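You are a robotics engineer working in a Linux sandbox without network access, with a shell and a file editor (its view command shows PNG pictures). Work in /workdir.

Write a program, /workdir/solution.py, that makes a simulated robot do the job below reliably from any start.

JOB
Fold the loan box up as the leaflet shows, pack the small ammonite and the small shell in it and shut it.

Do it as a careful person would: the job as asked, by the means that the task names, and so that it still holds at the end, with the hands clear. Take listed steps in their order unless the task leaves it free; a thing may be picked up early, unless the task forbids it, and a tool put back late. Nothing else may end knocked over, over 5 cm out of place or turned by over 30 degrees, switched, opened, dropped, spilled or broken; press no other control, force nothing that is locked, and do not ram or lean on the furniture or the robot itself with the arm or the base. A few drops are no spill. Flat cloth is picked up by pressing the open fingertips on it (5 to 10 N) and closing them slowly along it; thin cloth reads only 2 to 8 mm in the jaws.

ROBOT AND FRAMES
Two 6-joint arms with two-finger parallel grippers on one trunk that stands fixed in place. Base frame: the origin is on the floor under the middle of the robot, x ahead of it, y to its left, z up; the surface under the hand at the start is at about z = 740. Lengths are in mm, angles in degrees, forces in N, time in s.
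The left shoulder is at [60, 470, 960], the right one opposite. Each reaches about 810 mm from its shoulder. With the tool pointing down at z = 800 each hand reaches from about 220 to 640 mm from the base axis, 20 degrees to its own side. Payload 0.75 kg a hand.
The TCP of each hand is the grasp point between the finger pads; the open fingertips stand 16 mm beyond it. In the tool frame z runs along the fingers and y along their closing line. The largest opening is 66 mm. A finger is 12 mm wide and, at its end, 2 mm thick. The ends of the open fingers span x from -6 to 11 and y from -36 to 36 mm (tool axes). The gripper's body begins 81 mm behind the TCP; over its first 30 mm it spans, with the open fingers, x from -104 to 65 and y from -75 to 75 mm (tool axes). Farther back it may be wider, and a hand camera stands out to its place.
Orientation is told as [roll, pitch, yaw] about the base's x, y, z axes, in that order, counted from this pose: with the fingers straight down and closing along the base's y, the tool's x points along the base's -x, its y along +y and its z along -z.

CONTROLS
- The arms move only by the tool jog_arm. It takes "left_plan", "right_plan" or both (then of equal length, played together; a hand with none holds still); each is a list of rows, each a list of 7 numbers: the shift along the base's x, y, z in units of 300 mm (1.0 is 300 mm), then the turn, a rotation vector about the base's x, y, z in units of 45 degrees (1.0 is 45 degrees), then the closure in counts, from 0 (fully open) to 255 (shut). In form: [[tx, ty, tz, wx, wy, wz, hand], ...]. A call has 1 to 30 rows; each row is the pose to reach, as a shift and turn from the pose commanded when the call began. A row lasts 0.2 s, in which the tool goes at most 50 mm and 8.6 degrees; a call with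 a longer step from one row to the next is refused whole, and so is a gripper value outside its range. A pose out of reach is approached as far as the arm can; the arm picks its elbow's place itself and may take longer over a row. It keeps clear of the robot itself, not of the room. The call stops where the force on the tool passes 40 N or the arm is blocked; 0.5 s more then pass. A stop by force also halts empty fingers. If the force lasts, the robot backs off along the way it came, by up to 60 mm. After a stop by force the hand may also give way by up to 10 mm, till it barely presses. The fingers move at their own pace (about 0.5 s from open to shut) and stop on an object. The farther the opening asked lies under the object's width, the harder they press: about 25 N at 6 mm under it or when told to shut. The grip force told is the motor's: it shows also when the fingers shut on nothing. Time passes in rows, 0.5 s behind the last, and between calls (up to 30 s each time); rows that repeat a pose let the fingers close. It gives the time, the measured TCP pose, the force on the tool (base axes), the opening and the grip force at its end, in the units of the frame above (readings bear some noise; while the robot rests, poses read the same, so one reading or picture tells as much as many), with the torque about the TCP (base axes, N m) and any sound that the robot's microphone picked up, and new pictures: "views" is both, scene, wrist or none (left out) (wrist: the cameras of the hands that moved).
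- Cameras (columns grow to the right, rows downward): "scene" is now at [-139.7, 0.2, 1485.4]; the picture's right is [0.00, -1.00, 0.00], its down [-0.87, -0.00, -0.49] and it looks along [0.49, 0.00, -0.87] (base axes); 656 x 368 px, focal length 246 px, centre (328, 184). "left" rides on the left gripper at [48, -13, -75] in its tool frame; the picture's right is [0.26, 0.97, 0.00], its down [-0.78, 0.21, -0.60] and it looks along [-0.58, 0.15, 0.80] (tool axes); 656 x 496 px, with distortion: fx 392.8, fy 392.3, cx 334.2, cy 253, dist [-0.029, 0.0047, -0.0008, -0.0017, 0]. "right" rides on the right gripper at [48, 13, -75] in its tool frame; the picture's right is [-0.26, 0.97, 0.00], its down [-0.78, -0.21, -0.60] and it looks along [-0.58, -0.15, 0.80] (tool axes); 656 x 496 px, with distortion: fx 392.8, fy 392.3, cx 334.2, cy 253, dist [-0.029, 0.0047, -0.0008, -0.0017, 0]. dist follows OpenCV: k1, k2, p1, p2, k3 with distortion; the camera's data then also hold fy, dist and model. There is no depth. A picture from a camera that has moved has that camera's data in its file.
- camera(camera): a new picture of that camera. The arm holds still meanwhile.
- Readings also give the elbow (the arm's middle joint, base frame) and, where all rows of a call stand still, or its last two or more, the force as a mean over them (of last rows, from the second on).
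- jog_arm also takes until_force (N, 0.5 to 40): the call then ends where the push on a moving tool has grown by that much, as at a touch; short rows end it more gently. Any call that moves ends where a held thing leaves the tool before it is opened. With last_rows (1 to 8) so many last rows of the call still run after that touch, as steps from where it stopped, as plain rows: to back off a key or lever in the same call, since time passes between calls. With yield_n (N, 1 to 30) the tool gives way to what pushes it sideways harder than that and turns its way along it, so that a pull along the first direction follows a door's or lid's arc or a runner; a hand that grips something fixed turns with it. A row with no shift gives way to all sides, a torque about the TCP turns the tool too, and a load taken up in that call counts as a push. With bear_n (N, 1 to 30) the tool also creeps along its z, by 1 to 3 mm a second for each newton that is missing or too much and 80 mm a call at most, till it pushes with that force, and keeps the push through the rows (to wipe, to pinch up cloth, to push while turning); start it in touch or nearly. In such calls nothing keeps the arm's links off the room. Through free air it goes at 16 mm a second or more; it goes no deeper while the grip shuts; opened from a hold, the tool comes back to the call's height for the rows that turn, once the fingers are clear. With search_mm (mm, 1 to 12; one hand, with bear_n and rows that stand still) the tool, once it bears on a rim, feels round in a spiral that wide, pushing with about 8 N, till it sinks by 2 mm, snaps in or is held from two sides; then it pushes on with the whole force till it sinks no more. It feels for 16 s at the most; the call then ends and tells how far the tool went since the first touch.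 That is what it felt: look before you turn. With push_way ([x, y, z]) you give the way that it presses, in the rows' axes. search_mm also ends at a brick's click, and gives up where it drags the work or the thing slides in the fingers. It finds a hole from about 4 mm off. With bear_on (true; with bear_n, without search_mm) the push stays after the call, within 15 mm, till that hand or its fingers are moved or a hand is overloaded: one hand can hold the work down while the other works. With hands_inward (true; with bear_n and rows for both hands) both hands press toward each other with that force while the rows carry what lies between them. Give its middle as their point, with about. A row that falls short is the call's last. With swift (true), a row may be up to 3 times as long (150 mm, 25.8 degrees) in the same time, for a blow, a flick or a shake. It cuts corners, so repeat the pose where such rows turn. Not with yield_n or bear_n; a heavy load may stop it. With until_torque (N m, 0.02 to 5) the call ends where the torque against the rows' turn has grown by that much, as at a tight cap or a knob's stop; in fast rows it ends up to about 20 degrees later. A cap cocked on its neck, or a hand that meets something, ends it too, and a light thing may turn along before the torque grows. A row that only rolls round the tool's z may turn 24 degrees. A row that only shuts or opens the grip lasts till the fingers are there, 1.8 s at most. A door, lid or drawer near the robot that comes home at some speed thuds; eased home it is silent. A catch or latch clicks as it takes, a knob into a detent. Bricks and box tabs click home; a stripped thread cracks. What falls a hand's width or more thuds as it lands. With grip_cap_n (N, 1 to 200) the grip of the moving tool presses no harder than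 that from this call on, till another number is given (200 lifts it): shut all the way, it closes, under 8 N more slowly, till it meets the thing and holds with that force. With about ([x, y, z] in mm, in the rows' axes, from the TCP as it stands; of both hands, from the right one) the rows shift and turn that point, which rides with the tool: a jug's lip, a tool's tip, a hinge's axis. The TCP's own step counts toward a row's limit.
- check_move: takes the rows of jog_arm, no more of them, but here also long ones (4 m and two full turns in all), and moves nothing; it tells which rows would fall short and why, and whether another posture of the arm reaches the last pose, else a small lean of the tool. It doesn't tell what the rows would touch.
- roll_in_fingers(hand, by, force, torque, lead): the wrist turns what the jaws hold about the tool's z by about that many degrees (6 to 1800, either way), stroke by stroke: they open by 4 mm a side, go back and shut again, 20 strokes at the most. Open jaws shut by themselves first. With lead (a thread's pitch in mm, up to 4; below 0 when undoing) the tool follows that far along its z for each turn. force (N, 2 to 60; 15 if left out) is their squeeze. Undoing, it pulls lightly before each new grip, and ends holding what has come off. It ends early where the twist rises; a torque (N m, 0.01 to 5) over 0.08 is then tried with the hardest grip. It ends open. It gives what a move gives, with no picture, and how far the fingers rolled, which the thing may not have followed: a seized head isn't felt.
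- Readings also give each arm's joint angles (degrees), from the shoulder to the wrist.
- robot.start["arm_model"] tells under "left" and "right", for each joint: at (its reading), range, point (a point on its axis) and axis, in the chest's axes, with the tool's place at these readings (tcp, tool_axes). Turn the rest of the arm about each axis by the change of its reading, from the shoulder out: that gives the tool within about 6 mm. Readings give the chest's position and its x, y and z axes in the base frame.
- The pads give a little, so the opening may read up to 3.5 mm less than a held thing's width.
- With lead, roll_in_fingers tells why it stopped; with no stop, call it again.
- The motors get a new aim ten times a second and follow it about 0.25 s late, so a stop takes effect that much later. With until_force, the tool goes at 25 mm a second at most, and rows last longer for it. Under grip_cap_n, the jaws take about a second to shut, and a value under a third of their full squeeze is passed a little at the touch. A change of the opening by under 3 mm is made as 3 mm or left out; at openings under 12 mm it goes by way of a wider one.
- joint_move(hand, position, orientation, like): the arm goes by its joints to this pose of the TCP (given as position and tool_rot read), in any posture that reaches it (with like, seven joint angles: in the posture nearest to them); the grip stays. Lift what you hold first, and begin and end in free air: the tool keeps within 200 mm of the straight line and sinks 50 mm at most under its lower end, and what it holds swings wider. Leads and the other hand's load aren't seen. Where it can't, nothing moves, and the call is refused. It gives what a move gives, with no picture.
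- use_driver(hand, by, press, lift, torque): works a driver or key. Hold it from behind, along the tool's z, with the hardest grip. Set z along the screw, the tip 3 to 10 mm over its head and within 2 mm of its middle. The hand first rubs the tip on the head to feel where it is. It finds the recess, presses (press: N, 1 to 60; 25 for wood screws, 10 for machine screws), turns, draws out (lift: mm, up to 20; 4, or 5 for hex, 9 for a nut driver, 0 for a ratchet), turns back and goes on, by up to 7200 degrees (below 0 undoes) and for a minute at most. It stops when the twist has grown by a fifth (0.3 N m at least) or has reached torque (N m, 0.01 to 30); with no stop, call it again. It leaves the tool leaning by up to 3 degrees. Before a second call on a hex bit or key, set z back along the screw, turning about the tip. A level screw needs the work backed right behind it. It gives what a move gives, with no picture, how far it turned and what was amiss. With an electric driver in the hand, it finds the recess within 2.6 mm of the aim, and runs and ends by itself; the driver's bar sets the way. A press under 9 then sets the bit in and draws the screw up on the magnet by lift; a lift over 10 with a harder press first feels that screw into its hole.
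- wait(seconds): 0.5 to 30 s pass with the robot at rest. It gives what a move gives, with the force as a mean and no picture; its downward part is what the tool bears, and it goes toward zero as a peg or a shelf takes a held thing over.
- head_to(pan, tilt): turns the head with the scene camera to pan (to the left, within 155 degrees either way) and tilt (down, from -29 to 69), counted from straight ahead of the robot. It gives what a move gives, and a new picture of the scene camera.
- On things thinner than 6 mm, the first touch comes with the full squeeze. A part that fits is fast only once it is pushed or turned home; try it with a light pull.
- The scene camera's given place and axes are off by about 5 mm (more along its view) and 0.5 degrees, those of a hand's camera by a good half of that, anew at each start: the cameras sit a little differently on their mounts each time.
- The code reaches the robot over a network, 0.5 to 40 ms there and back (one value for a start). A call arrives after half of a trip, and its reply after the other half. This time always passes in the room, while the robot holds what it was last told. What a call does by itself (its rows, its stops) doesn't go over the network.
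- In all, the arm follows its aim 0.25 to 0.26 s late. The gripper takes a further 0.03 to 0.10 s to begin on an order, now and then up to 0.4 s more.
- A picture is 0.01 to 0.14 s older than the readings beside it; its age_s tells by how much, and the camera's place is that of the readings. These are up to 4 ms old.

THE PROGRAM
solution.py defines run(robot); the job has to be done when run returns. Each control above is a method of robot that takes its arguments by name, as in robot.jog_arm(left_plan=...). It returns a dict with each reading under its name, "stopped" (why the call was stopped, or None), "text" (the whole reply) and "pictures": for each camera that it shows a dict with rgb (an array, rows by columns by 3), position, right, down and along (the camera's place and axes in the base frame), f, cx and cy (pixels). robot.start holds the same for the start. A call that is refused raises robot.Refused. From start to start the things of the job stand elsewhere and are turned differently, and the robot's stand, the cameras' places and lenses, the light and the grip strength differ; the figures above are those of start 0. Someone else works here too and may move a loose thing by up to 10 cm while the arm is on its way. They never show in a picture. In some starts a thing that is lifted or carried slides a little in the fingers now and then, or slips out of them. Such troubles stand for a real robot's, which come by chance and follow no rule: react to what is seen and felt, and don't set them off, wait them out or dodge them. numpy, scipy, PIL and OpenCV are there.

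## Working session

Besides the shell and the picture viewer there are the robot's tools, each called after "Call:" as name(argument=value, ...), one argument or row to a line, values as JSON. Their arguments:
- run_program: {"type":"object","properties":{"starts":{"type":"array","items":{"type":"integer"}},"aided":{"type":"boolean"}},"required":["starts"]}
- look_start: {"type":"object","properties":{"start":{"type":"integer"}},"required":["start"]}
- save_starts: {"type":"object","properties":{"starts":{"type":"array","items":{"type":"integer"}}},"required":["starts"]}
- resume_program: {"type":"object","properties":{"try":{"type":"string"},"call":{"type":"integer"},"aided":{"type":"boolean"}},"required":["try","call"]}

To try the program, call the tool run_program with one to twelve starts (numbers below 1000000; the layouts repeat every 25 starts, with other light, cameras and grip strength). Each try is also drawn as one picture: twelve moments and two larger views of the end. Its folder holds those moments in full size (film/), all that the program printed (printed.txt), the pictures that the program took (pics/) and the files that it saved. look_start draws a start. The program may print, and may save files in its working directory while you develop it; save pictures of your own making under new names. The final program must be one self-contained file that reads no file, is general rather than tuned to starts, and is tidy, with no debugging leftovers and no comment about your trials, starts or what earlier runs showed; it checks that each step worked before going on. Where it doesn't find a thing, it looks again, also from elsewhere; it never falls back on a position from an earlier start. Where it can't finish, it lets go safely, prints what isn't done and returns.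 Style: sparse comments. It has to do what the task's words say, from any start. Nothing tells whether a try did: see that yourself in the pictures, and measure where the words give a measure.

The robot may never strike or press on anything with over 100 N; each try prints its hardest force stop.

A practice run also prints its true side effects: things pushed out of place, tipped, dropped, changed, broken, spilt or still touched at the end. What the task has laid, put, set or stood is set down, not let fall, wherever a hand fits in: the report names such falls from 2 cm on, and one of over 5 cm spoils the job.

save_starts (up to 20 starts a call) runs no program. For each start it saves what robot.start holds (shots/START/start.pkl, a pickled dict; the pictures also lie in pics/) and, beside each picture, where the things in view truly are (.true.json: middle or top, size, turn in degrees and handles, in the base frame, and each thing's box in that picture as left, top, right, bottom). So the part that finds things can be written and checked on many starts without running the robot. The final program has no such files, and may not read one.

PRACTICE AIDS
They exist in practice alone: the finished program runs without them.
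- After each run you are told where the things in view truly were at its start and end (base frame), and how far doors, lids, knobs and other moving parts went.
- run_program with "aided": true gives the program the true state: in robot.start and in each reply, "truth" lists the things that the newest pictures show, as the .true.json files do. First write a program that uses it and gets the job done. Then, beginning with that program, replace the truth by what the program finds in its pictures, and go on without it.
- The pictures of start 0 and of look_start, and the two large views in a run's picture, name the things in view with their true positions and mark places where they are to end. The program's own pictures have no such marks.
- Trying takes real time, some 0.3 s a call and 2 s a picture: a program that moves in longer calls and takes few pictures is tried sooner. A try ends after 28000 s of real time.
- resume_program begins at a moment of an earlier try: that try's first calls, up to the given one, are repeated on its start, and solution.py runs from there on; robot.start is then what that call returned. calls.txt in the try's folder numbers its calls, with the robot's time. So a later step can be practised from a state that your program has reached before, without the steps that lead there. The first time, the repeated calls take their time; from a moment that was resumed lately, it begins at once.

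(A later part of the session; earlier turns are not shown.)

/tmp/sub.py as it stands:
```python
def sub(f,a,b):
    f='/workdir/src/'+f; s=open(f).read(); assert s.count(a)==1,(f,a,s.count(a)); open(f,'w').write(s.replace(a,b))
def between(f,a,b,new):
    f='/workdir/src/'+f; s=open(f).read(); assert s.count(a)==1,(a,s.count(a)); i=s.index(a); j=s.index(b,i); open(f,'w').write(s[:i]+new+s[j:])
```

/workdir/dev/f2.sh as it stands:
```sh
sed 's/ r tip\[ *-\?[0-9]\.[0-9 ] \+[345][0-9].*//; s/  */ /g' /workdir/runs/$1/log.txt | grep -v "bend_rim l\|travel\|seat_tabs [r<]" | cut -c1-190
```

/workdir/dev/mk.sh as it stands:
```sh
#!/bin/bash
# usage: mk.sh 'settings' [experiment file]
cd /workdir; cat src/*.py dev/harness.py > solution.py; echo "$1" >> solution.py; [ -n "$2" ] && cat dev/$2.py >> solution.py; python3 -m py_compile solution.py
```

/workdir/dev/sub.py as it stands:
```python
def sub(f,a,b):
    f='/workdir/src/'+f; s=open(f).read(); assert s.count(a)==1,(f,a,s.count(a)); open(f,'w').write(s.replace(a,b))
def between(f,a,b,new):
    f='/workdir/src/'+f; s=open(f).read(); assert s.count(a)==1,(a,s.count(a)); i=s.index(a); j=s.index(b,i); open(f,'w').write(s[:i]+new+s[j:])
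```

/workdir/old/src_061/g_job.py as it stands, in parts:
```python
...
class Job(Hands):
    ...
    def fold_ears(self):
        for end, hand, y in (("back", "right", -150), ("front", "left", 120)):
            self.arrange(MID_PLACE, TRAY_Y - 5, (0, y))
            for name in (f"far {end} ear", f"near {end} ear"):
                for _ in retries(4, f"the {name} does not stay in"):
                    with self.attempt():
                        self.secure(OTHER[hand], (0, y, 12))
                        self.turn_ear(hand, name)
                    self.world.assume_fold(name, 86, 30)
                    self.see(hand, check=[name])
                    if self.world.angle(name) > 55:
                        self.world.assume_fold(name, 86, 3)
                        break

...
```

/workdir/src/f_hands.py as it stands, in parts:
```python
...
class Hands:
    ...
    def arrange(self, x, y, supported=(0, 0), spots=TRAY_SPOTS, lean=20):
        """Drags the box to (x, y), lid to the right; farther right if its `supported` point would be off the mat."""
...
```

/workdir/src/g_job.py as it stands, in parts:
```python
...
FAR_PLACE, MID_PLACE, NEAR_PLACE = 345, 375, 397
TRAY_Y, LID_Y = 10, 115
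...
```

```bash
cd /workdir; cat src/c_vision.py; diff old/src_059/g_job.py src/g_job.py | head -230
```

```text
# ---------------------------------------------------------------- seeing

WORK_AREA = (255, -450), (520, 300)
MAT_AREA = (266, -600), (800, 600)
PLATFORM_EDGE = vec(190, 0, 833)


def past_platform(points, eye):
    """Which points of the table the robot's platform neither hides nor shades."""
    return points[..., 0] > max(PLATFORM_EDGE[0], cast(PLATFORM_EDGE, eye)[0]) + 6


class View:
    """One picture with the readings that belong to it; `grey` is the mat's colour as this camera last showed it."""

    def __init__(self, name, reply, readings, grey=0.0):
        data = reply["pictures"][name]
        self.name = name
        self.given = vec(*data["position"]), np.column_stack([data["right"], data["down"], data["along"]])
        self.focal = vec(data["f"], data.get("fy", data["f"]))
        self.centre = vec(data["cx"], data["cy"])
        self.dist = np.zeros(5) if data.get("dist") is None else vec(*data["dist"])
        self.q = inverse(name, *read_pose(readings, name)) if name in HANDS else None
        rgb = data["rgb"].astype(np.float32)
        smooth = cv2.GaussianBlur(rgb, (0, 0), 1.0)
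        self.light = smooth.sum(2) + 30
        dark = (smooth.max(2) < 0.33 * np.percentile(smooth.max(2), 90)) & (smooth[..., 0] - smooth[..., 2] < 22)
        size = 9 if name in HANDS else 3
        self.robot = cv2.dilate(cv2.morphologyEx(dark.astype(np.uint8), cv2.MORPH_OPEN, np.ones((size, size))),
                                np.ones((size - 2, size - 2))) > 0
        # Warmth is how much redder than the grey mat a pixel is, whatever its brightness.
        self.warmth = (smooth[..., 0] - smooth[..., 2]) / self.light
        table = Map(self, self.given, *WORK_AREA, 4.0)
        values = table.warmth[table.seen & (np.abs(table.warmth - grey) < 0.065)]
        self.grey = np.median(values[values < np.percentile(values, 2) + 0.055]) if len(values) > 150 else grey
        self.warmth -= self.grey
        self.tint = rgb[..., 0] - rgb[..., 2] - self.grey * (rgb.sum(2) + 30)

    def project(self, camera, points):
        local = (points - camera[0]) @ camera[1]
        depth = np.maximum(local[..., 2], 1e-3)
        x, y = np.clip(local[..., 0] / depth, -2, 2), np.clip(local[..., 1] / depth, -2, 2)
        k1, k2, p1, p2, k3 = self.dist
        r = x * x + y * y
        g = 1 + r * (k1 + r * (k2 + r * k3))
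        bent = np.stack([x * g + 2 * p1 * x * y + p2 * (r + 2 * x * x),
                         y * g + 2 * p2 * x * y + p1 * (r + 2 * y * y)], -1)
        return np.where(local[..., 2:] > 10, bent * self.focal + self.centre, -1e4)

    def sample(self, image, at):
        return map_coordinates(np.where(self.robot, np.nan, image), [at[..., 1], at[..., 0]], order=1, cval=np.nan)


class Map:
    """A view laid flat on a level plane: rows run along x, columns along y."""

    def __init__(self, view, camera, low, high, step, height=TABLE):
        self.low, self.step, self.eye = vec(*low), step, camera[0]
        x, y = np.meshgrid(np.arange(low[0], high[0], step), np.arange(low[1], high[1], step), indexing="ij")
        self.points = np.stack([x, y, np.full(x.shape, height)], -1)
        at = view.project(camera, self.points).astype(np.float32)
        self.light, self.warmth, clear = (cv2.remap(image, at[..., 0], at[..., 1], cv2.INTER_LINEAR) for image in
                                          (view.light, view.warmth, (~view.robot).astype(np.float32)))
        self.seen = (clear > 0.99) & past_platform(self.points, self.eye)
        self.card = np.clip((self.warmth - 0.06) / 0.025, -1, 1) * self.seen

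    def covered(self, frames):
        """The cells behind the box."""
        mask = np.zeros(self.seen.shape, np.uint8)
        for _, _, shadow in shadows(frames, self.eye):
            cells = (shadow[:, :2] - self.low)[:, ::-1] / self.step
            cv2.fillConvexPoly(mask, np.round(cells * 16).astype(np.int32), 1, shift=4)
        return mask

    def disc(self, radius):
        return cv2.getStructuringElement(cv2.MORPH_ELLIPSE, (int(radius / self.step) * 2 + 1,) * 2)

    def mean(self, image, kernel):
        return cv2.filter2D(image.astype(np.float32), -1, kernel / kernel.sum(), borderType=cv2.BORDER_CONSTANT)

    def blobs(self, score, least, weights, radius):
        """The middles of the weights round the peaks of a score, the highest first."""
        while score.max() > least:
            middle = peak = self.points.reshape(-1, 3)[score.argmax()]
            for _ in range(4):
                near = weights * (np.linalg.norm(self.points - middle, axis=2) < radius)
                middle = np.tensordot(near, self.points, 2) / near.sum()
            score = score * (np.linalg.norm(self.points - middle, axis=2) > radius + 10)
            score = score * (np.linalg.norm(self.points - peak, axis=2) > 10)
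            yield middle

    def match(self, frames, reach):
        """The shift, within reach, that best lays the box on the card seen, and a score that is 1 in full view."""
        shape = self.covered(frames)
        ring, core = cv2.dilate(shape, self.disc(24)) - shape, cv2.erode(shape, self.disc(24))
        pattern = (shape - 0.8 * core - ring).astype(np.float32)
        n = int(reach / self.step) + 1
        scores = cv2.matchTemplate(np.pad(self.card.astype(np.float32), n), pattern, cv2.TM_CCORR)
        shifts = (np.moveaxis(np.indices(scores.shape), 0, -1) - n) * self.step
        scores = scores / np.abs(pattern).sum() - 0.02 * (shifts ** 2).sum(2) / reach ** 2
        return scores.max(), shifts.reshape(-1, 2)[scores.argmax()]


# The state: errors of each arm (joints, foot, camera mount), of the scene camera, the box's pose, its hinges,
# and a small error of the camera that is new for each picture.
SLOT = {"left": slice(0, 18), "right": slice(18, 36), "scene": slice(36, 42)}
BOX, FOLDS, SHAKE = slice(42, 48), slice(48, 48 + len(HINGES)), slice(48 + len(HINGES), 54 + len(HINGES))
PLANAR = BOX.start + np.array([0, 1, 5])
FOLD = {name: FOLDS.start + i for i, name in enumerate(HINGES)}
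ARM_SPREAD = np.r_[rad([1.2, 0.5, 0.5, 3, 3, 2]), 7, 4, 2, rad([0.3, 0.3, 0.01]), 2, 2, 2.5, rad([0.4, 0.4, 0.8])]
SCENE_SPREAD = np.r_[4, 4, 8, rad([0.5, 0.5, 0.5])]
SHAKE_SPREAD = np.r_[0.25, 0.25, 0.25, rad([0.06, 0.06, 0.06])]


class World:
    """Keeps one estimate of where the arms, the cameras and the box truly are, and refines it with each picture."""

    def __init__(self, start):
        self.x = np.zeros(SHAKE.stop)
        self.x[BOX][:3] = 380, 0, TABLE + CARD / 2
        spread = np.r_[ARM_SPREAD, ARM_SPREAD, SCENE_SPREAD, 120, 120, 0.1, rad([0.03, 0.03, 60]),
                       np.full(len(HINGES), 1e-3), SHAKE_SPREAD]
        self.P = np.diag(spread ** 2)
        self.margins, self.mount = np.full((1, 1), 500.0), {}
        for hand in HANDS:
            (p, R), (eye, axes) = read_pose(start, hand), View(hand, start, start).given
            self.mount[hand] = (eye - p) @ R, rot(rotvec(R.T @ axes))

    def tool(self, hand, q, x=None):
        c = (self.x if x is None else x)[SLOT[hand]]
        p, R = forward(hand, q + c[:6])
        lean = rot(c[9:12])
        return shoulder(hand) + c[6:9] + lean @ (p - shoulder(hand)), lean @ R

    def joints(self, hand, p, R):
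        c = self.x[SLOT[hand]]
        lean = rot(c[9:12])
        return inverse(hand, shoulder(hand) + (p - shoulder(hand) - c[6:9]) @ lean, lean.T @ R) - c[:6]

    def camera(self, view, x=None):
        x = self.x if x is None else x
        eye, axes = view.given
        if view.name in HANDS:
            p, R = self.tool(view.name, view.q, x)
            eye, axes = p + R @ self.mount[view.name][0], R @ self.mount[view.name][1]
        error = x[SLOT[view.name]][-6:] + x[SHAKE]
        return eye + axes @ error[:3], axes @ rot(error[3:])

    def box(self, x=None):
        b = (self.x if x is None else x)[BOX]
        return b[:3].copy(), rot(vec(b[3], b[4], 0)) @ rot(Z * b[5])

    def frames(self, x=None):
        x = self.x if x is None else x
        return panel_frames(x[FOLDS], *self.box(x))

    def angle(self, name):
        return deg(self.x[FOLD[name]])

    def doubt(self, name):
        return deg(np.sqrt(self.P[FOLD[name], FOLD[name]]))

    def assume(self, index, value, spread):
        self.x[index] = value
        self.P[index, :] = self.P[:, index] = 0
        self.P[index, index] = spread ** 2

    def assume_box(self, spread, pose=None):
        """Forgets all about the box's place but that it is near this (x, y, yaw)."""
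        for i, value, s in zip(PLANAR, self.x[PLANAR] if pose is None else pose, (spread, spread, spread / 150)):
            self.assume(i, value, s)

    def assume_fold(self, name, angle, spread):
        self.assume(FOLD[name], rad(angle), rad(spread))

    def assume_folds(self, folds):
        for name, (angle, spread) in folds.items():
            self.assume_fold(name, angle, spread)

    def find_mat(self, view):
        """Maps how far each place lies from the border of the mat under the box."""
        flat = Map(view, self.camera(view), *MAT_AREA, 4.0)
        box = flat.covered(self.frames())
        plain = (flat.seen & (np.abs(flat.warmth) < 0.04)).astype(np.uint8)
        plain = cv2.morphologyEx(plain, cv2.MORPH_OPEN, flat.disc(16))
        labels = cv2.connectedComponents(plain | cv2.dilate(box, flat.disc(12)))[1]
        mat = plain * (labels == labels[box > 0].max()) | cv2.erode(box, flat.disc(56))
        cv2.fillConvexPoly(mat, cv2.convexHull(cv2.findNonZero(mat)), 1)
        self.margins = 4.0 * cv2.distanceTransform(mat, cv2.DIST_L2, 5)

    def margin(self, points):
        cells = np.round((points[..., :2] - MAT_AREA[0]) / 4.0).astype(int)
        cells = np.clip(cells, 0, np.subtract(self.margins.shape, 1))
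        return self.margins[cells[..., 0], cells[..., 1]]

    def surroundings(self, view, x, step):
        """The table round the box; beyond the mat, a warm colour does not speak for card."""
        centre = x[BOX][:2] + self.box(x)[1][:2, 1] * 40
        flat = Map(view, self.camera(view, x), centre - 400, centre + 400, step)
        flat.card = np.minimum(flat.card, self.margin(flat.points) > 8)
        return flat

    def find_box(self, view, x, reach, turn):
        """The state with the box shifted and turned so that it best covers the card in the view, and its score."""
        flat, fits = self.surroundings(view, x, 4.0), []
        for by in np.linspace(-turn, turn, 2 * int(turn / rad(4)) + 3):
            turned = x + np.eye(len(x))[PLANAR[2]] * by
            score, shift = flat.match(self.frames(turned), reach)
            turned[PLANAR[:2]] += shift
            fits.append((score, turned))
        return max(fits, key=lambda fit: fit[0])

    def odds(self, flat, x, i, values):
        """How likely each value for one entry of the state is, by the card that the box then covers."""
        fits = [flat.card[flat.covered(self.frames(np.where(np.arange(len(x)) == i, value, x))) > 0].sum() for value in values]
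        logs = np.array(fits) / 10 - 0.5 * (values - self.x[i]) ** 2 / self.P[i, i]
        return np.exp(logs - logs.max()) / np.exp(logs - logs.max()).sum()

    def choices(self, i, about, narrowing=1.0):
        spread = np.sqrt(self.P[i, i])
        values = about + spread * narrowing * np.linspace(-3, 3, 41 if i >= FOLDS.start and spread > rad(12) else 13)
        return np.unique(np.clip(values, rad(-10), rad(135))) if i >= FOLDS.start else values

    def find_folds(self, view, x, loose):
        """Tries the loose values in turn for those with which the box best covers the card in the view."""
        flat, x = self.surroundings(view, x, 2.0), x.copy()
        for narrowing in (1, 0.3, 0.15):
            for i in loose:
                values = self.choices(i, x[i], narrowing)
                x[i] = values[self.odds(flat, x, i, values).argmax()]
        return x

    def unclear_folds(self, view, x, loose):
        """The hinges for which the view allows quite other angles too, each with its mean and spread."""
        flat = self.surroundings(view, x, 2.0)
        for i in loose:
            values = self.choices(i, self.x[i])
            odds = self.odds(flat, x, i, values)
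            spread = np.sqrt(odds @ (values - x[i]) ** 2)
            if spread > rad(6):
                yield i, odds @ values, max(rad(4), np.sqrt(odds @ (values - odds @ values) ** 2))

    def edges(self, view, x, image, least, reach):
        """Looks across the box's outline for the step from card to mat."""
        camera, frames = self.camera(view, x), self.frames(x)
        owner, spots, normals = outline(frames, camera[0])
        shadow = cast(place(frames, owner, spots), camera[0])
        at, along, out = (view.project(camera, shadow + d) for d in (0, np.cross(Z, normals), normals))
        across = unit((along - at)[:, ::-1] * (1, -1) + 1e-9)
        across *= np.sign(((out - at) * across).sum(1))[:, None]
        steps = np.arange(-reach - 1.5, reach + 1.51, 0.5)
        profile = view.sample(image, at[:, None] + across[:, None] * steps[:, None])
        in_view = np.isfinite(profile[:, np.abs(steps) < 2]).all(1) & past_platform(shadow, camera[0])
        drop = np.nan_to_num(profile[:, :-6] - profile[:, 6:]) * (1 - 0.3 * np.abs(steps[3:-3]) / reach)
        k, n = np.clip(drop.argmax(1), 1, drop.shape[1] - 2), np.arange(len(at))
        a, b, c = drop[n, k - 1], drop[n, k], drop[n, k + 1]
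        offset = steps[k + 3] + 0.5 * np.clip(0.5 * (a - c) / np.minimum(a - 2 * b + c, -1e-6), -1, 1)
        found = (b > least) & past_platform(shadow, camera[0])
        return owner[found], spots[found], (at + across * offset[:, None])[found], across[found], in_view.sum()

    def solve(self, view, x, owner, spots, at, across, scale):
        """Robust Gauss-Newton steps on the distances of the model's points from the lines seen."""
        def misfit(x):
            return ((view.project(self.camera(view, x), place(self.frames(x), owner, spots)) - at) * across).sum(1)

        prior = np.linalg.inv(self.P)
        loose = [i for i in FOLD.values() if self.P[i, i] > 2e-6]
        step = np.minimum(np.sqrt(np.diag(self.P)) * 1e-2, 1e-4)
        r, J = misfit(x), np.zeros((len(at), len(x)))
        for i in np.r_[SLOT[view.name], BOX, loose, SHAKE].astype(int):
            J[:, i] = (misfit(x + np.eye(len(x))[i] * step[i]) - r) / step[i]
        change = np.zeros(len(x))
        for _ in range(6):
            weight = 1 / (1 + ((r + J @ change) / scale) ** 2) / (2 * scale) ** 2
            information = prior + J.T @ (J * weight[:, None])
            change = -np.linalg.solve(information, J.T @ (weight * r) + prior @ (x - self.x))
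        return x + change, information, r + J @ change

    def explain(self, view, seen):
        """The likeliest state in which the view shows the box's floor plane as it does in the state `seen`."""
        grid = np.array([(a, b, 0) for a in range(-150, 151, 75) for b in range(-200, 301, 100)], float)
        at = view.project(self.camera(view, seen), place(self.frames(seen), np.zeros(len(grid), int), grid))
        shown = (np.abs(at - view.centre) < view.centre * 1.3).all(1)
        spots, at, x = np.repeat(grid[shown], 2, 0), np.repeat(at[shown], 2, 0), seen
        for _ in range(2):
            x = self.solve(view, x, np.zeros(len(at), int), spots, at, np.tile(np.eye(2), (len(at) // 2, 1)), 4.0)[0]
        return x

    def update(self, view, reach=0):
        """Takes a picture into the estimate if the box's outline, sought within reach, fits; tells whether it did."""
        x = self.x
        if reach:
            x = self.find_box(view, x, reach, min(reach / 150, rad(40)))[1]
            x = self.explain(view, self.find_box(view, x, 15, rad(3))[1])
        loose = [FOLD[name] for name in HINGES if self.doubt(name) > 3]
        if loose:
            x = self.find_folds(view, x, [*loose, *PLANAR])
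        size = 1.0 if view.name in HANDS else 0.4
        warm, tint = (np.clip(view.warmth, 0, 0.11), 0.035), (view.tint, 10)
        for image, reach, scale in ((warm, 24, 5), (warm, 12, 2.5), (warm, 6, 1), (tint, 3, 0.6), (tint, 3, 0.5)):
            *found, expected = self.edges(view, x, *image, max(2, round(reach * size)))
            if len(found[0]) < 25:
                return False
            x, information, r = self.solve(view, x, *found, max(scale * size, 0.5))
        surprise = (x - self.x) @ np.linalg.solve(self.P, x - self.x)
        self.quality = (np.abs(r) < 1.2).sum(), expected, surprise
        if (np.abs(r) < 1.2).sum() < max(40, 0.6 * expected) or surprise > 100:
            return False
        unclear = list(self.unclear_folds(view, x, loose))
        self.x, self.P = x, np.linalg.inv(information)
        for entry in (*unclear, *zip(range(SHAKE.start, SHAKE.stop), np.zeros(6), SHAKE_SPREAD)):
            self.assume(*entry)
        return True


FOSSIL_HEIGHT = 23.0


def find_fossils(world, view):
    """The middles of the small warm discs that lie free on the mat, the clearest first."""
    flat = Map(view, world.camera(view), (170, -500), (760, 500), 2.0)
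    known = flat.seen & (cv2.dilate(flat.covered(world.frames()), flat.disc(5)) == 0)
    warm = np.clip((flat.warmth - 0.03) / 0.03, 0, 1) * known
    mat = known & (np.abs(flat.warmth) < 0.03)
    if mat.sum() < 500:
        return []
    ring = flat.disc(48) - np.pad(flat.disc(36), 6)
    dim = flat.light < 1.35 * np.median(flat.light[mat])
    around = flat.mean(known, ring)
    score = flat.mean(warm, flat.disc(20)) - flat.mean(known & ~(mat & dim), ring) / np.maximum(around, 0.01)
    return [middle + (flat.eye - middle) * FOSSIL_HEIGHT / 2 / (flat.eye[2] - TABLE)
            for middle in flat.blobs(score * (around > 0.5), 0.65, warm, 36)]


def find_packed(world, view):
    """The middles of the fossils in the box, whose relief stands out from its plain floor."""
    origin, axes = world.box()
    flat = Map(view, world.camera(view), origin[:2] - 100, origin[:2] + 100, 1.0, TABLE + FOSSIL_HEIGHT)
    floor = flat.seen & (np.abs((flat.points - origin) @ axes - 2 * Y)[..., :2] < (64, 50)).all(2)
    contrast = np.abs(flat.warmth - cv2.GaussianBlur(flat.warmth, (0, 0), 4))
    relief = floor & (contrast > max(0.006, 10 * np.percentile(contrast[floor], 20))) if floor.any() else floor
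    return [middle - Z * (FOSSIL_HEIGHT / 2 - CARD) for middle in flat.blobs(flat.mean(relief, flat.disc(23)), 0.22, relief, 29)]
23c23
< FAR_PLACE, NEAR_PLACE = 345, 397
---
> FAR_PLACE, MID_PLACE, NEAR_PLACE = 345, 375, 397
56c56
<         self.arrange(FAR_PLACE, TRAY_Y - 15, BLANK_SPOTS, 30)
---
>         self.arrange(FAR_PLACE, TRAY_Y - 15, spots=BLANK_SPOTS, lean=30)
83c83
<         return fossil[0] < 610 and fossil[1] < SHELF[1] - (28 if self.margin(SHELF) > 25 else 58)
---
>         return fossil[0] < 610 and fossil[1] < SHELF[1] - (28 if self.world.margin(SHELF) > 25 else 58)
87c87
<         self.border = find_border(self.world, next(self.scene_views()))
---
>         self.world.find_mat(next(self.scene_views()))
97,98c97,98
<     def grasps(self, fossil, others):
<         """The hands and poses that can take a fossil, the most upright first."""
---
>     def grasps(self, fossil):
>         """The hands and poses that reach a fossil, the most upright first."""
100,102c100
<             for hand in HANDS:
<                 if hand == "right" and lean < 24:
<                     continue
---
>             for hand in HANDS if lean > 20 else ["left"]:
104c102
<                 for turn in (0, 30, -30, 60, -60, 90, -90):
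---
>                 for turn in sorted(range(-90, 91, 15), key=abs):
108,109c106
<                     if (self.reaches(hand, pose) and PLATFORM.distance(hand_points(pose)) > 12
<                             and all(hand_blocks(pose).distance(other[None]) > 34 for other in others)):
---
>                     if self.reaches(hand, pose) and PLATFORM.distance(hand_points(pose)) > 12:
111a109,122
>     def best_grasp(self, fossil, others):
>         """The first grasp that keeps clear of the other fossils and the box's walls, else the one that nearly does."""
>         walls = np.vstack([edge_points([PANELS[name].bounds], 8) @ R.T + t for name, (R, t) in self.world.frames().items()])
>         walls = walls[walls[:, 2] > TABLE + 10]
> 
>         def clearance(grasp):
>             hand = hand_blocks(grasp[1])
>             return min(8, hand.distance(walls), hand.distance(np.reshape(others, (-1, 3))) - 26)
> 
>         grasp = max(self.grasps(fossil), key=clearance, default=None)
>         if not grasp:
>             raise Trouble("a fossil is out of reach")
>         return grasp
> 
115,117c126
<             hand, pose = next(self.grasps(fossil, others), (None, None))
<             if not hand:
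<                 raise Trouble("a fossil is out of reach")
---
>             hand, pose = self.best_grasp(fossil, others)
153c162
<             if (self.margin(spot) > 36 and np.linalg.norm(spot - other) > 95
---
>             if (self.world.margin(spot) > 36 and np.linalg.norm(spot - other) > 95
215,217c224
<                 if not self.holder or n == 0:
<                     self.hold("left", *holding)
<                     self.see("right", spot, [name])
---
>                 self.secure("left", holding, spot, [name])
234c241
<         self.arrange(NEAR_PLACE, TRAY_Y)
---
>         self.arrange(NEAR_PLACE, TRAY_Y, (135, -15))
266c273
<             self.arrange(FAR_PLACE + 5, TRAY_Y - 5, front=-y)
---
>             self.arrange(MID_PLACE, TRAY_Y - 5, (0, -150))
270,272c277
<                         if not self.holder:
<                             self.hold(OTHER[hand], 0, y, 12)
<                             self.see(hand)
---
>                         self.secure(OTHER[hand], (0, y, 12))
283,285c288
<         """The fingers also wedge the back ears apart, so that the front ones stand where the rim folds over them."""
<         self.hold("right", 0, 40, 22, 45)
<         self.see("left", (0, -60))
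---
>         self.secure("right", (0, 52, 22, 45, -1, CARD / 2, 12), (0, -60))
291,292c294
<                 if not self.holder or n == 0:
<                     self.hold_tray()
---
>                 self.hold_tray()
312c314
<         start = world.angle("front"), world.angle("top") + world.angle("inner") / 2
---
>         start = world.angle("front"), world.angle("top") + world.angle("inner")
315c317
<             point = crease.at(WALL, wall) + crease.ray(wall + rim) * (2 + back)
---
>             point = crease.at(WALL, wall) + crease.ray(wall + rim / 4) * RIM + crease.ray(wall + rim) * (3 + back)
322c324
<             rig.push(hand, at(30, 45, 4), at(12, 85, 6), at(8, 102, 6), step=9)
---
>             rig.push(hand, at(25, 40, 4), at(4, 80, 8), at(0, 112, 10), step=9)
324c326
<             rig.push(hand, at(22, 85, 3), at(35, 66))
---
>             rig.push(hand, at(15, 90, 3), at(28, 68))
336a339,344
>         def inner(slope):
>             point = crease.at(54, 94) + np.interp(slope, (150, 255), (34, 42)) * crease.ray(slope) - crease.ray(slope + 90) * CARD / 2
>             height, play = np.interp(slope, (150, 200, 255), (36, 30, 13)), np.interp(slope, (165, 195), (0, 4))
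>             push = np.interp(slope, (150, 180, 240), (0, 2.5, 5)) * crease.ray(slope + 90) - (2.5 - 0.6 * play) * crease.out
>             return spanning(point, crease.at(height, 90) + (CARD / 2 + play) * crease.out, crease.axis, push)
> 
339,342c347,349
<         rig.push(hand, *(outer(wall, 42, 45, inward=2.5) for wall in np.linspace(start, 89, 6)), step=10)
<         for row in ((42, 42, 52, 2, 0), (41, 28, 48, 2, 1), (40, 12, 43, 0, 3), (38, 2, 40, 0, 4), (29, 0, 36, 0, 4),
<                     (21, 0, 30, 0, 4), (12, 0, 24, 0, 3), (8, 0, 14, 0, 2)):
<             self.insist({hand: rig.path(hand, [outer(89, *row)], 5)})
---
>         rig.push(hand, *(outer(*row, inward=3.5) for row in np.linspace((start, 42, 45), (89, 38, 59), 6)), step=10)
>         for slope in range(150, 256, 15):
>             self.insist({hand: rig.path(hand, [inner(slope)], 4)})
362,364c369,370
<         if not self.holder:
<             self.hold_tray()
<         if world.angle("top") + world.angle("inner") < 55:
---
>         self.hold_tray()
>         if world.angle("top") + world.angle("inner") < 45:
366c372
<             world.assume_folds({"front": (27, 10), "top": (50, 15), "inner": (14, 5)})
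---
>             world.assume_folds({"front": (23, 8), "top": (10, 6), "inner": (56, 8)})
380c386
<         top = touching(posture(unit(X + Y), 20, Y - X) @ rot(-Z * rad(120)), self.on_box(62, -63.5, WALL + CARD))
---
>         top = pinching(posture(X, 20, Y) @ rot(-Z * np.pi / 2), self.on_box(62, -64.5, WALL + CARD))
388a395
>         rig.push("right", top, top.shifted(push=-2 * Z), step=5)
396c403
<         rig.push("right", top, top.shifted(Z * 25), top.shifted(Z * 50 - Y * 160), step=15)
---
>         rig.push("right", top.shifted(push=-8 * Z), top, top.shifted(Z * 30), top.shifted(Z * 50 - Y * 160), step=15)
413c420
<                 world.assume_folds({"front": (65, 20), "top": (55, 15), "inner": (70, 20)})
---
>                 world.assume_folds({"front": (65, 20), "top": (40, 20), "inner": (70, 15)})
434c441
<             return
---
>             return False
450a458
>         return True
466a475,479
>     def free_seat(self, fossil, packed):
>         """The seat farthest from the fossil that is packed, else the nearest."""
>         return max(SEATS, key=lambda seat: min((np.linalg.norm(self.on_box(*seat) - other) for other in packed),
>                                                default=-np.linalg.norm(self.on_box(*seat) - fossil)))
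> 
469c482
<         self.arrange(FAR_PLACE, LID_Y, front=HALF_Y)
---
>         self.arrange(FAR_PLACE, LID_Y, (0, -HALF_Y))
476,488c489,497
<             if len(packed) == 2 and not astray:
<                 return
<             count, loose = len(packed), astray or loose[:2 - len(packed)]
<             if loose:
<                 others = [fossil for fossil in packed + loose if fossil is not loose[0]]
<                 shunned = np.array([*others, 2 * origin - loose[0]])
<                 seat = max(SEATS, key=lambda seat: np.linalg.norm(self.on_box(*seat) - shunned, axis=1).min())
<                 with self.attempt():
<                     if astray:
<                         self.nudge(loose[0], seat)
<                     else:
<                         self.stow(loose[0], others, seat)
<                         count += 1
---
>             count = len(packed)
>             loose = sorted(loose[:2 - count], key=lambda fossil: -np.linalg.norm(fossil - shoulder("left")))
>             with self.attempt():
>                 if astray:
>                     self.nudge(astray[0], self.free_seat(astray[0], [f for f in packed if f is not astray[0]]))
>                 elif count == 2:
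>                     return
>                 elif loose:
>                     count += self.stow(loose[0], packed + loose[1:], self.free_seat(loose[0], packed))
493,494c502
<         self.hold("left", 0, 45, 18, 25, 1)
<         self.see("right", (0, 185), ["flap"])
---
>         self.secure("left", (0, 45, 18, 25, 1), (0, 185), ["flap"])
547,551d554
<         def spanning(inner, outer, push=0 * Z):
<             pointing = np.cross(inner - outer, crease.axis)
<             R = tool_axes(-pointing * np.sign(pointing[2]), inner - outer)
<             return pinching(R if R[0, 0] < 0 else R * (-1, -1, 1), (inner + outer) / 2, push, np.linalg.norm(inner - outer))
< 
555c558
<             return spanning(on_lid(lid, LID - 22, off[0]), outer, squeeze * crease.ray(slope + 90) - down * Z)
---
>             return spanning(on_lid(lid, LID - 22, off[0]), outer, crease.axis, squeeze * crease.ray(slope + 90) - down * Z)
562c565
<             return spanning(on_lid(lid, LID - 24), on_lid(lid, LID - 24) - 32 * crease.out, -force * Z)
---
>             return spanning(on_lid(lid, LID - 24), on_lid(lid, LID - 24) - 32 * crease.out, crease.axis, -force * Z)
```

```bash
cd /workdir; python3 - <<'E'
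exec(open('/workdir/dev/sub.py').read())
sub('g_job.py','self.arrange(MID_PLACE, TRAY_Y - 5, (0, -150))','self.arrange(MID_PLACE, TRAY_Y - 5, (0, y))')
E
dev/f2.sh 066_start66 2>/dev/null | head -90; ls runs | tail -8
```

```text
 see304 l 30 ok 254 259 1 box[6.6 7.8] 0.4 inner=15~2(12) FBE=91~2(86)
 307 bend_rim inner=14 l tip[ -46.1 -111.4 40.5] e[-1.1 -0.3 -0.4] F[ 2.1 -1.9 4.1] g1.9/0 G33
 308 bend_rim front=0 top=12 inner=99 l tip[ -46. -123.8 3.9] e[-1.1 -1.1 -2. ] F[ 1.8 -7.1 11.2] g1.9/0 G33
 309 bend_rim top=10 inner=101 
 310 bend_rim front=25 top=8 inner=63 l tip[ -45.9 -119.2 27.1] e[-1. -2.3 -3.7] F[-4.2 3.4 0.2] g1.9/0 G33
 311 bend_rim front=21 inner=58 l tip[ -45.3 -119.7 27.2] e[-0.3 -2.8 -3.6] F[-2. 1.2 -0.8] g29.8/30 G0
 see314 l 30 ok 245 262 1 box[6.8 6.5] 0.5 front=20~1(21) top=10~4(7) inner=56~4(58) FBE=92~2(86)
 316 roll_rim FFE=93 
 317 roll_rim front=85 NFE=89 FFE=88 
 318 insist front=89 top=6 FFE=92 l tip[-46.1 -54.3 54.7] e[-1.1 -0.7 0.6] F[ 0.8 -3.2 -0.9] g49.9/50 G1
 319 insist front=91 top=8 inner=66 NFE=92 FFE=94 l tip[-46.4 -50.7 51.4] e[-1.4 0.4 2. ] F[ 3.7 -4.1 3.9] g49.9/49 G0
 320 insist inner=77 NFE=103 FS=77 FFE=96 l tip[-46.8 -50.2 46.4] e[-1.8 0.5 2.5] F[ 2. -4.4 6.3] g49.6/49 G0
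 321 insist top=11 inner=81 FS=79 l tip[-47. -51.4 45.5] e[-1.8 0.1 7.3] F[ 5.9 -6.2 11.1] g49.6/48 G0
 322 insist inner=87 NFE=101 l tip[-47.3 -49.4 44.5] e[-2.1 3.3 13.1] F[ 5.9 -5.4 16.4] g43.4/44 G0
 323 insist top=16 inner=103 NFE=91 FS=82 FFE=91 l tip[-47.1 -52.1 34.6] e[-1.9 3.2 10.1] F[ 2.5 -1.4 7.2] g38.8/39 G0
 324 insist front=89 top=20 inner=112 FS=84 l tip[-47.2 -54.6 29.5] e[-1.9 4.4 11.2] F[ 4.4 -0.5 12.7] g32.2/31 G9
 325 insist top=27 inner=116 NS=85 l tip[-47.7 -58.3 28.6] e[-2.3 5.3 15.4] F[ 2.4 0.7 16.8] g23.9/22 G27
 326 insist top=40 inner=118 NS=87 FS=87 <90.5 40.4 118.5 tab 22.5,7.0 G8.7> l tip[-48.5 -60.9 21.7] e[-3.3 4.6 13.8] F[ 2.6 -3.9 14.3] g19.2/0 G9
 327 insist top=60 inner=120 <90.5 59.6 119.9 tab 6.2,2.0 G15.5> l tip[-49.1 -65.7 13.4] e[-3.9 -0.1 5.4] F[ 2.5 -5.9 9.9] g8.4/0 G16
 328 let_go <90.5 59.8 119.6 tab 6.3,2.0 G15.8> 
 333 insist <90.5 60.4 119.1 tab 6.3,2.0 G15.7> l tip[-49. -65.5 13.4] e[-3.8 0.1 5.4] F[ 0.3 -2. 3.2] g8.4/0 G16 r tip[ 61.3 -63.8 53.9] e[-0.7 0.7 1.8] F[ 1.5 2.1 13. ] g0.0/0 G12
 334 insist <90.5 60.5 119.0 tab 6.3,1.9 G15.9> l tip[-49.1 -65.5 13.4] e[-3.9 0.1 5.4] F[ 0.2 -1.6 4.2] g8.4/0 G16 r tip[ 61.2 -63.8 53.9] e[-0.8 0.7 1.8] F[ 1.1 0.7 14.1] g0.0/0 G12
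 335 insist <90.5 60.6 118.9 tab 6.3,1.9 G15.3> l tip[-49.1 -65.4 13.3] e[-3.9 0.2 5.3] F[ 0.3 -1.7 5.3] g8.4/0 G15 r tip[ 61.2 -63.8 53.9] e[-0.8 0.7 1.8] F[ 0.4 1. 14.3] g0.0/0 G12
 336 insist <90.5 60.8 118.7 tab 6.3,1.9 G15.7> l tip[-49.2 -65.3 13.3] e[-4. 0.3 5.3] F[-0.3 -1.6 3.3] g8.4/0 G16 r tip[ 61. -63.8 53.9] e[-1. 0.7 1.8] F[ 0.1 1.3 21.6] g0.0/0 G11
 337 insist inner=118 <90.5 61.2 118.3 tab 6.3,1.9 G16.6> l tip[-49.2 -65.2 13.3] e[-4. 0.4 5.3] F[ 0.1 -2.4 2.5] g8.4/0 G17 r tip[ 60.9 -63.6 53.9] e[-1.2 0.9 1.9] F[ 0.8 3. 27.2] g0.0/0 G1
 338 insist top=70 inner=106 <90.0 69.9 106.5 tab 9.5,1.1 G0.0> l tip[-48.2 -64. 11.1] e[-3.1 1.6 3.1] F[ 0.4 -0.6 0.2] g12.4/12 G0 r tip[ 61.1 -63.1 53.3] e[-1. 1.4 1.3] F[-0.5 1.3 26.2] g0
 339 insist <89.7 70.6 106.8 tab 8.6,1.0 G1.2> l tip[-48.2 -64.4 10.8] e[-3.1 1.2 2.8] F[ 0.9 -1.8 1.4] g11.2/12 G1 r tip[ 61.2 -63.6 53.1] e[-0.8 0.9 1. ] F[ 0.5 -1.8 12.5] g0.0/0 G12
 340 insist inner=110 <90.0 70.6 109.6 tab 6.1,0.9 G23.2> l tip[-48.3 -64.9 11.1] e[-3.2 0.8 3.1] F[-0.2 -1.8 4.9] g8.4/0 G23 r tip[ 61.2 -63.4 53.2] e[-0.8 1. 1.1] F[ 1.2 2.1 14.5] g0.0/0 G
 341 insist <90.0 70.6 109.6 tab 6.1,0.9 G23.4> l tip[-48.3 -64.9 11.1] e[-3.2 0.8 3.1] F[ 0.2 -1.6 4. ] g8.4/0 G23 r tip[ 61.2 -63.4 53.2] e[-0.8 1. 1.1] F[ 0.6 2.1 13.8] g0.0/0 G11
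 342 insist <90.0 70.6 109.5 tab 6.2,0.9 G23.4> l tip[-48.3 -64.9 11.1] e[-3.2 0.8 3.1] F[ 0.7 -1.4 2. ] g8.4/0 G23 r tip[ 61.1 -63.3 53.2] e[-0.9 1.2 1.2] F[-0.1 -1.3 18. ] g0.0/0 G12
 343 insist <90.0 70.8 109.4 tab 6.2,0.9 G23.6> l tip[-48.3 -64.9 11.1] e[-3.2 0.8 3.1] F[-0.4 -1. 1.7] g8.4/0 G24 r tip[ 61.1 -63. 53.2] e[-1. 1.5 1.2] F[-1.1 0.4 27.1] g0.0/0 G12
 [344] heard: click, click
 344 insist top=85 inner=95 NS=89 FS=89 <90.5 85.2 94.6 tab 6.8,-0.8 G0.0> l tip[-48.1 -63.9 10.8] e[-3. 1.7 2.8] F[ 1. -0.5 1.2] g12.4/12 G0 r tip[ 61.1 -62. 51.4] e[-1.1 2.5 -0.6] F[-0.4 1
 345 insist <90.5 85.4 94.6 tab 6.7,-0.8 G0.0> l tip[-47.2 -65. 9.3] e[-2.1 0.6 1.3] F[ 1.7 -2. 1.4] g16.4/16 G0 r tip[ 61.2 -62. 51.4] e[-1.1 2.4 -0.6] F[-0. 0.7 21.6] g0.0/0 G12
 346 insist <90.5 85.4 94.6 tab 6.7,-0.8 G0.1> l tip[-48.2 -64.1 9.2] e[-3.1 1.5 1.2] F[-1.4 1.6 -0.2] g30.4/30 G0 r tip[ 61.2 -62. 51.4] e[-1.1 2.4 -0.6] F[-0.7 1.2 21.9] g0.0/0 G12
 [347] right hand out of reach, approached as far as the arm can: row 4 (row 4: the arm would meet the other arm; short by 7.0 mm and 0.0 degrees)
 [348] right hand out of reach, approached as far as the arm can: row 1 (row 1: the arm would meet the other arm; short by 20.0 mm and 1.0 degrees)
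 [349] right hand out of reach, approached as far as the arm can: row 1 (row 1: the arm would meet the other arm; short by 31.0 mm and 1.0 degrees)
 see353 l 30 ok 304 302 0 box[6.5 7.3] 0.9 front=92~10(89) top=90~1(85) inner=90~1(94) FBE=92~2(86)
 see355 l 30 ok 226 226 1 box[6.3 7.2] 0.9 front=89~1(89) top=90~1(85) inner=90~1(94) FBE=92~3(86)
== s7 call 355 t=725
062_start53
062_start61
062_start65
062_start66
063_start66
064_start66
065_start66
066_start66
```

```bash
cd /workdir; dev/mk.sh "$(cat dev/T); FROM='0[56][279]_start*/s6'" e65; grep -H "== s6" runs/0[56][279]_start*/log.txt
```

```text
runs/052_start10/log.txt:== s6 call 239 t=561
runs/052_start11/log.txt:== s6 call 240 t=553
runs/052_start12/log.txt:== s6 call 270 t=612
runs/052_start13/log.txt:== s6 call 277 t=606
runs/052_start14/log.txt:== s6 call 231 t=524
runs/052_start2/log.txt:== s6 call 267 t=599
runs/052_start8/log.txt:== s6 call 286 t=609
runs/057_start14/log.txt:== s6 call 239 t=547
runs/057_start15/log.txt:== s6 call 268 t=604
runs/057_start16/log.txt:== s6 call 262 t=589
runs/057_start17/log.txt:== s6 call 260 t=575
runs/057_start18/log.txt:== s6 call 299 t=626
runs/057_start19/log.txt:== s6 call 270 t=612
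runs/057_start9/log.txt:== s6 call 275 t=611
runs/059_start20/log.txt:== s6 call 268 t=602
runs/059_start21/log.txt:== s6 call 277 t=600
runs/059_start22/log.txt:== s6 call 274 t=590
runs/059_start23/log.txt:== s6 call 285 t=631
runs/059_start24/log.txt:== s6 call 242 t=545
runs/059_start39/log.txt:== s6 call 241 t=549
runs/059_start40/log.txt:== s6 call 274 t=629
runs/059_start41/log.txt:== s6 call 248 t=568
runs/059_start42/log.txt:== s6 call 257 t=596
runs/059_start43/log.txt:== s6 call 274 t=612
runs/059_start44/log.txt:== s6 call 257 t=586
runs/062_start61/log.txt:== s6 call 245 t=542
runs/062_start65/log.txt:== s6 call 286 t=609
runs/062_start66/log.txt:== s6 call 297 t=621
```

Call:
resume_program(
  try="059_start23",
  call=285,
  aided=true,
)

```text
start 23: the program ran to its end; ended at 736 s after 57 calls; force stops 0; side effects: none; picture: runs/067_start23/film.png
truly, at the start (base frame, mm): loan box middle [358.0, -119.0, 741.0], turned -156.0 degrees; small ammonite middle [390.0, 88.0, 751.0], turned 67.0 degrees; loan box inside top [358.0, -121.0, 743.0], turned -156.0 degrees; small shell middle [515.0, 119.0, 751.0], turned 16.0 degrees; loan box back wall middle [396.0, -205.0, 741.0], turned to -0.0 degrees (shut 90.0, open 0.0); loan box right back ear middle [299.0, -248.0, 741.0], turned to 0.0 degrees (shut 90.0, open 0.0); loan box right side middle [261.0, -163.0, 741.0], turned to -0.0 degrees (shut 90.0, open 0.0); loan box lid middle [433.0, -285.0, 741.0], turned to -0.0 degrees (shut 90.0, open 0.0); loan box right lid wing middle [347.0, -327.0, 741.0], turned to 0.0 degrees (shut 90.0, open 0.0); loan box left back ear middle [493.0, -160.0, 741.0], turned to 0.0 degrees (shut 90.0, open 0.0); loan box left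 side middle [454.0, -75.0, 741.0], turned to -0.0 degrees (shut 90.0, open 0.0); loan box left lid wing middle [521.0, -249.0, 741.0], turned to 0.0 degrees (shut 90.0, open 0.0); loan box front wall middle [319.0, -34.0, 741.0], turned to -0.0 degrees (shut 90.0, open 0.0); loan box right front ear middle [222.0, -76.0, 741.0], turned to -0.0 degrees (shut 90.0, open 0.0); loan box lid flap middle [467.0, -362.0, 741.0], turned to 0.0 degrees (shut 90.0, open 0.0); loan box wall top middle [307.0, -8.0, 741.0], turned to -0.0 degrees (shut 90.0, open 0.0)
truly, at the end (base frame, mm): loan box middle [351.0, -3.0, 742.0], turned -179.0 degrees; small ammonite middle [406.0, 270.0, 751.0], turned 68.0 degrees; loan box inside top [351.0, -4.0, 743.0], turned -179.0 degrees; small shell middle [314.0, 266.0, 751.0], turned 17.0 degrees; loan box right back ear middle [297.0, -70.0, 766.0], turned to 87.1 degrees (shut 90.0, open 0.0); loan box right side middle [269.0, -4.0, 766.0], turned to 88.9 degrees (shut 90.0, open 0.0); loan box back wall middle [352.0, -96.0, 742.0], turned to -0.0 degrees (shut 90.0, open 0.0); loan box right lid wing middle [258.0, -189.0, 742.0], turned to 0.1 degrees (shut 90.0, open 0.0); loan box left back ear middle [406.0, -69.0, 766.0], turned to 87.0 degrees (shut 90.0, open 0.0); loan box lid middle [353.0, -185.0, 742.0], turned to 0.0 degrees (shut 90.0, open 0.0); loan box wall top middle [350.0, 63.0, 791.0], turned to 84.8 degrees (shut 90.0, open 0.0); loan box inner wall middle [350.0, 60.0, 767.0], turned to 94.3 degrees (shut 90.0, open 0.0); loan box left front ear middle [403.0, 64.0, 767.0], turned to 89.6 degrees (shut 90.0, open 0.0); loan box front wall middle [350.0, 67.0, 766.0], turned to 89.4 degrees (shut 90.0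, open 0.0); loan box left side middle [433.0, -2.0, 766.0], turned to 88.9 degrees (shut 90.0, open 0.0); loan box lid flap middle [354.0, -269.0, 742.0], turned to 0.0 degrees (shut 90.0, open 0.0)
truly, parts that move: loan box back wall turns from 90 (shut) to 0 (open) degrees: -0 at the start, -1.4 to 0.2 on the way, -0 at the end; loan box right back ear turns from 90 (shut) to 0 (open) degrees: 0 at the start, -14.7 to 149.5 on the way, 87.1 at the end; loan box right side turns from 90 (shut) to 0 (open) degrees: -0 at the start, -0 to 141.6 on the way, 88.9 at the end; loan box lid turns from 90 (shut) to 0 (open) degrees: -0 at the start, -0.1 to 1.7 on the way, 0 at the end; loan box right lid wing turns from 90 (shut) to 0 (open) degrees: 0 at the start, 0 to 0.1 on the way, 0.1 at the end; loan box left back ear turns from 90 (shut) to 0 (open) degrees: 0 at the start, -5 to 149 on the way, 87 at the end; loan box left side turns from 90 (shut) to 0 (open) degrees: -0 at the start, -0 to 137 on the way, 88.9 at the end; loan box left lid wing turns from 90 (shut) to 0 (open) degrees: 0 at the start, 0 to 0.1 on the way, 0.1 at the end
== s7 call 342 t=736
```

Call:
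resume_program(
  try="059_start43",
  call=274,
  aided=true,
)

```text
start 43: the program ran to its end; ended at 716 s after 57 calls; force stops 0; side effects: none; picture: runs/068_start43/film.png
truly, at the start (base frame, mm): loan box middle [443.0, -95.0, 741.0], turned -173.0 degrees; small ammonite middle [357.0, 101.0, 751.0], turned 70.0 degrees; loan box inside top [444.0, -96.0, 743.0], turned -173.0 degrees; small shell middle [273.0, 88.0, 751.0], turned -39.0 degrees; loan box right back ear middle [350.0, -201.0, 741.0], turned to 0.0 degrees (shut 90.0, open 0.0); loan box inner wall middle [425.0, 53.0, 741.0], turned to 0.0 degrees (shut 90.0, open 0.0); loan box right lid wing middle [372.0, -291.0, 741.0], turned to 0.0 degrees (shut 90.0, open 0.0); loan box back wall middle [455.0, -188.0, 741.0], turned to -0.0 degrees (shut 90.0, open 0.0); loan box wall top middle [428.0, 26.0, 741.0], turned to -0.0 degrees (shut 90.0, open 0.0); loan box right side middle [338.0, -108.0, 741.0], turned to -0.0 degrees (shut 90.0, open 0.0); loan box lid middle [466.0, -276.0, 741.0], turned to -0.0 degrees (shut 90.0, open 0.0); loan box front wall middle [432.0, -2.0, 741.0], turned to -0.0 degrees (shut 90.0, open 0.0); loan box right front ear middle [326.0, -14.0, 741.0], turned to -0.0 degrees (shut 90.0, open 0.0); loan box lid flap middle [477.0, -359.0, 741.0], turned to 0.0 degrees (shut 90.0, open 0.0); loan box left front ear middle [537.0, 13.0, 741.0], turned to -0.0 degrees (shut 90.0, open 0.0); loan box left back ear middle [560.0, -174.0, 741.0], turned to 0.0 degrees (shut 90.0, open 0.0)
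truly, at the end (base frame, mm): loan box middle [355.0, 2.0, 742.0], turned 178.0 degrees; small ammonite middle [308.0, 271.0, 751.0], turned 70.0 degrees; loan box inside top [355.0, 1.0, 743.0], turned 178.0 degrees; small shell middle [411.0, 269.0, 751.0], turned -39.0 degrees; loan box right back ear middle [298.0, -62.0, 767.0], turned to 87.2 degrees (shut 90.0, open 0.0); loan box right side middle [273.0, 6.0, 766.0], turned to 88.9 degrees (shut 90.0, open 0.0); loan box back wall middle [351.0, -91.0, 742.0], turned to -0.0 degrees (shut 90.0, open 0.0); loan box left back ear middle [407.0, -67.0, 767.0], turned to 86.2 degrees (shut 90.0, open 0.0); loan box right lid wing middle [252.0, -179.0, 742.0], turned to 0.1 degrees (shut 90.0, open 0.0); loan box lid middle [348.0, -180.0, 742.0], turned to 0.0 degrees (shut 90.0, open 0.0); loan box wall top middle [358.0, 68.0, 791.0], turned to 82.8 degrees (shut 90.0, open 0.0); loan box inner wall middle [358.0, 65.0, 767.0], turned to 96.3 degrees (shut 90.0, open 0.0); loan box left front ear middle [410.0, 66.0, 767.0], turned to 89.6 degrees (shut 90.0, open 0.0); loan box left side middle [437.0, -1.0, 766.0], turned to 88.9 degrees (shut 90.0, open 0.0); loan box front wall middle [358.0, 72.0, 766.0], turned to 89.5 degrees (shut 90.0, open 0.0); loan box left lid wing middle [443.0, -186.0, 742.0], turned to 0.0 degrees (shut 90.0, open 0.0)
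truly, parts that move: loan box right back ear turns from 90 (shut) to 0 (open) degrees: 0 at the start, -13 to 149.5 on the way, 87.2 at the end; loan box inner wall turns from 90 (shut) to 0 (open) degrees: 0 at the start, 0 to 119.9 on the way, 96.3 at the end; loan box right lid wing turns from 90 (shut) to 0 (open) degrees: 0 at the start, 0 to 0.1 on the way, 0.1 at the end; loan box back wall turns from 90 (shut) to 0 (open) degrees: -0 at the start, -1.5 to 0.2 on the way, -0 at the end; loan box wall top turns from 90 (shut) to 0 (open) degrees: -0 at the start, -0.1 to 83.1 on the way, 82.8 at the end; loan box right side turns from 90 (shut) to 0 (open) degrees: -0 at the start, -0 to 140.8 on the way, 88.9 at the end; loan box lid turns from 90 (shut) to 0 (open) degrees: -0 at the start, -0.2 to 1.6 on the way, 0 at the end; loan box front wall turns from 90 (shut) to 0 (open) degrees: -0 at the start, -2.7 to 90.6 on the way, 89.5 at the end
== s7 call 331 t=716
```

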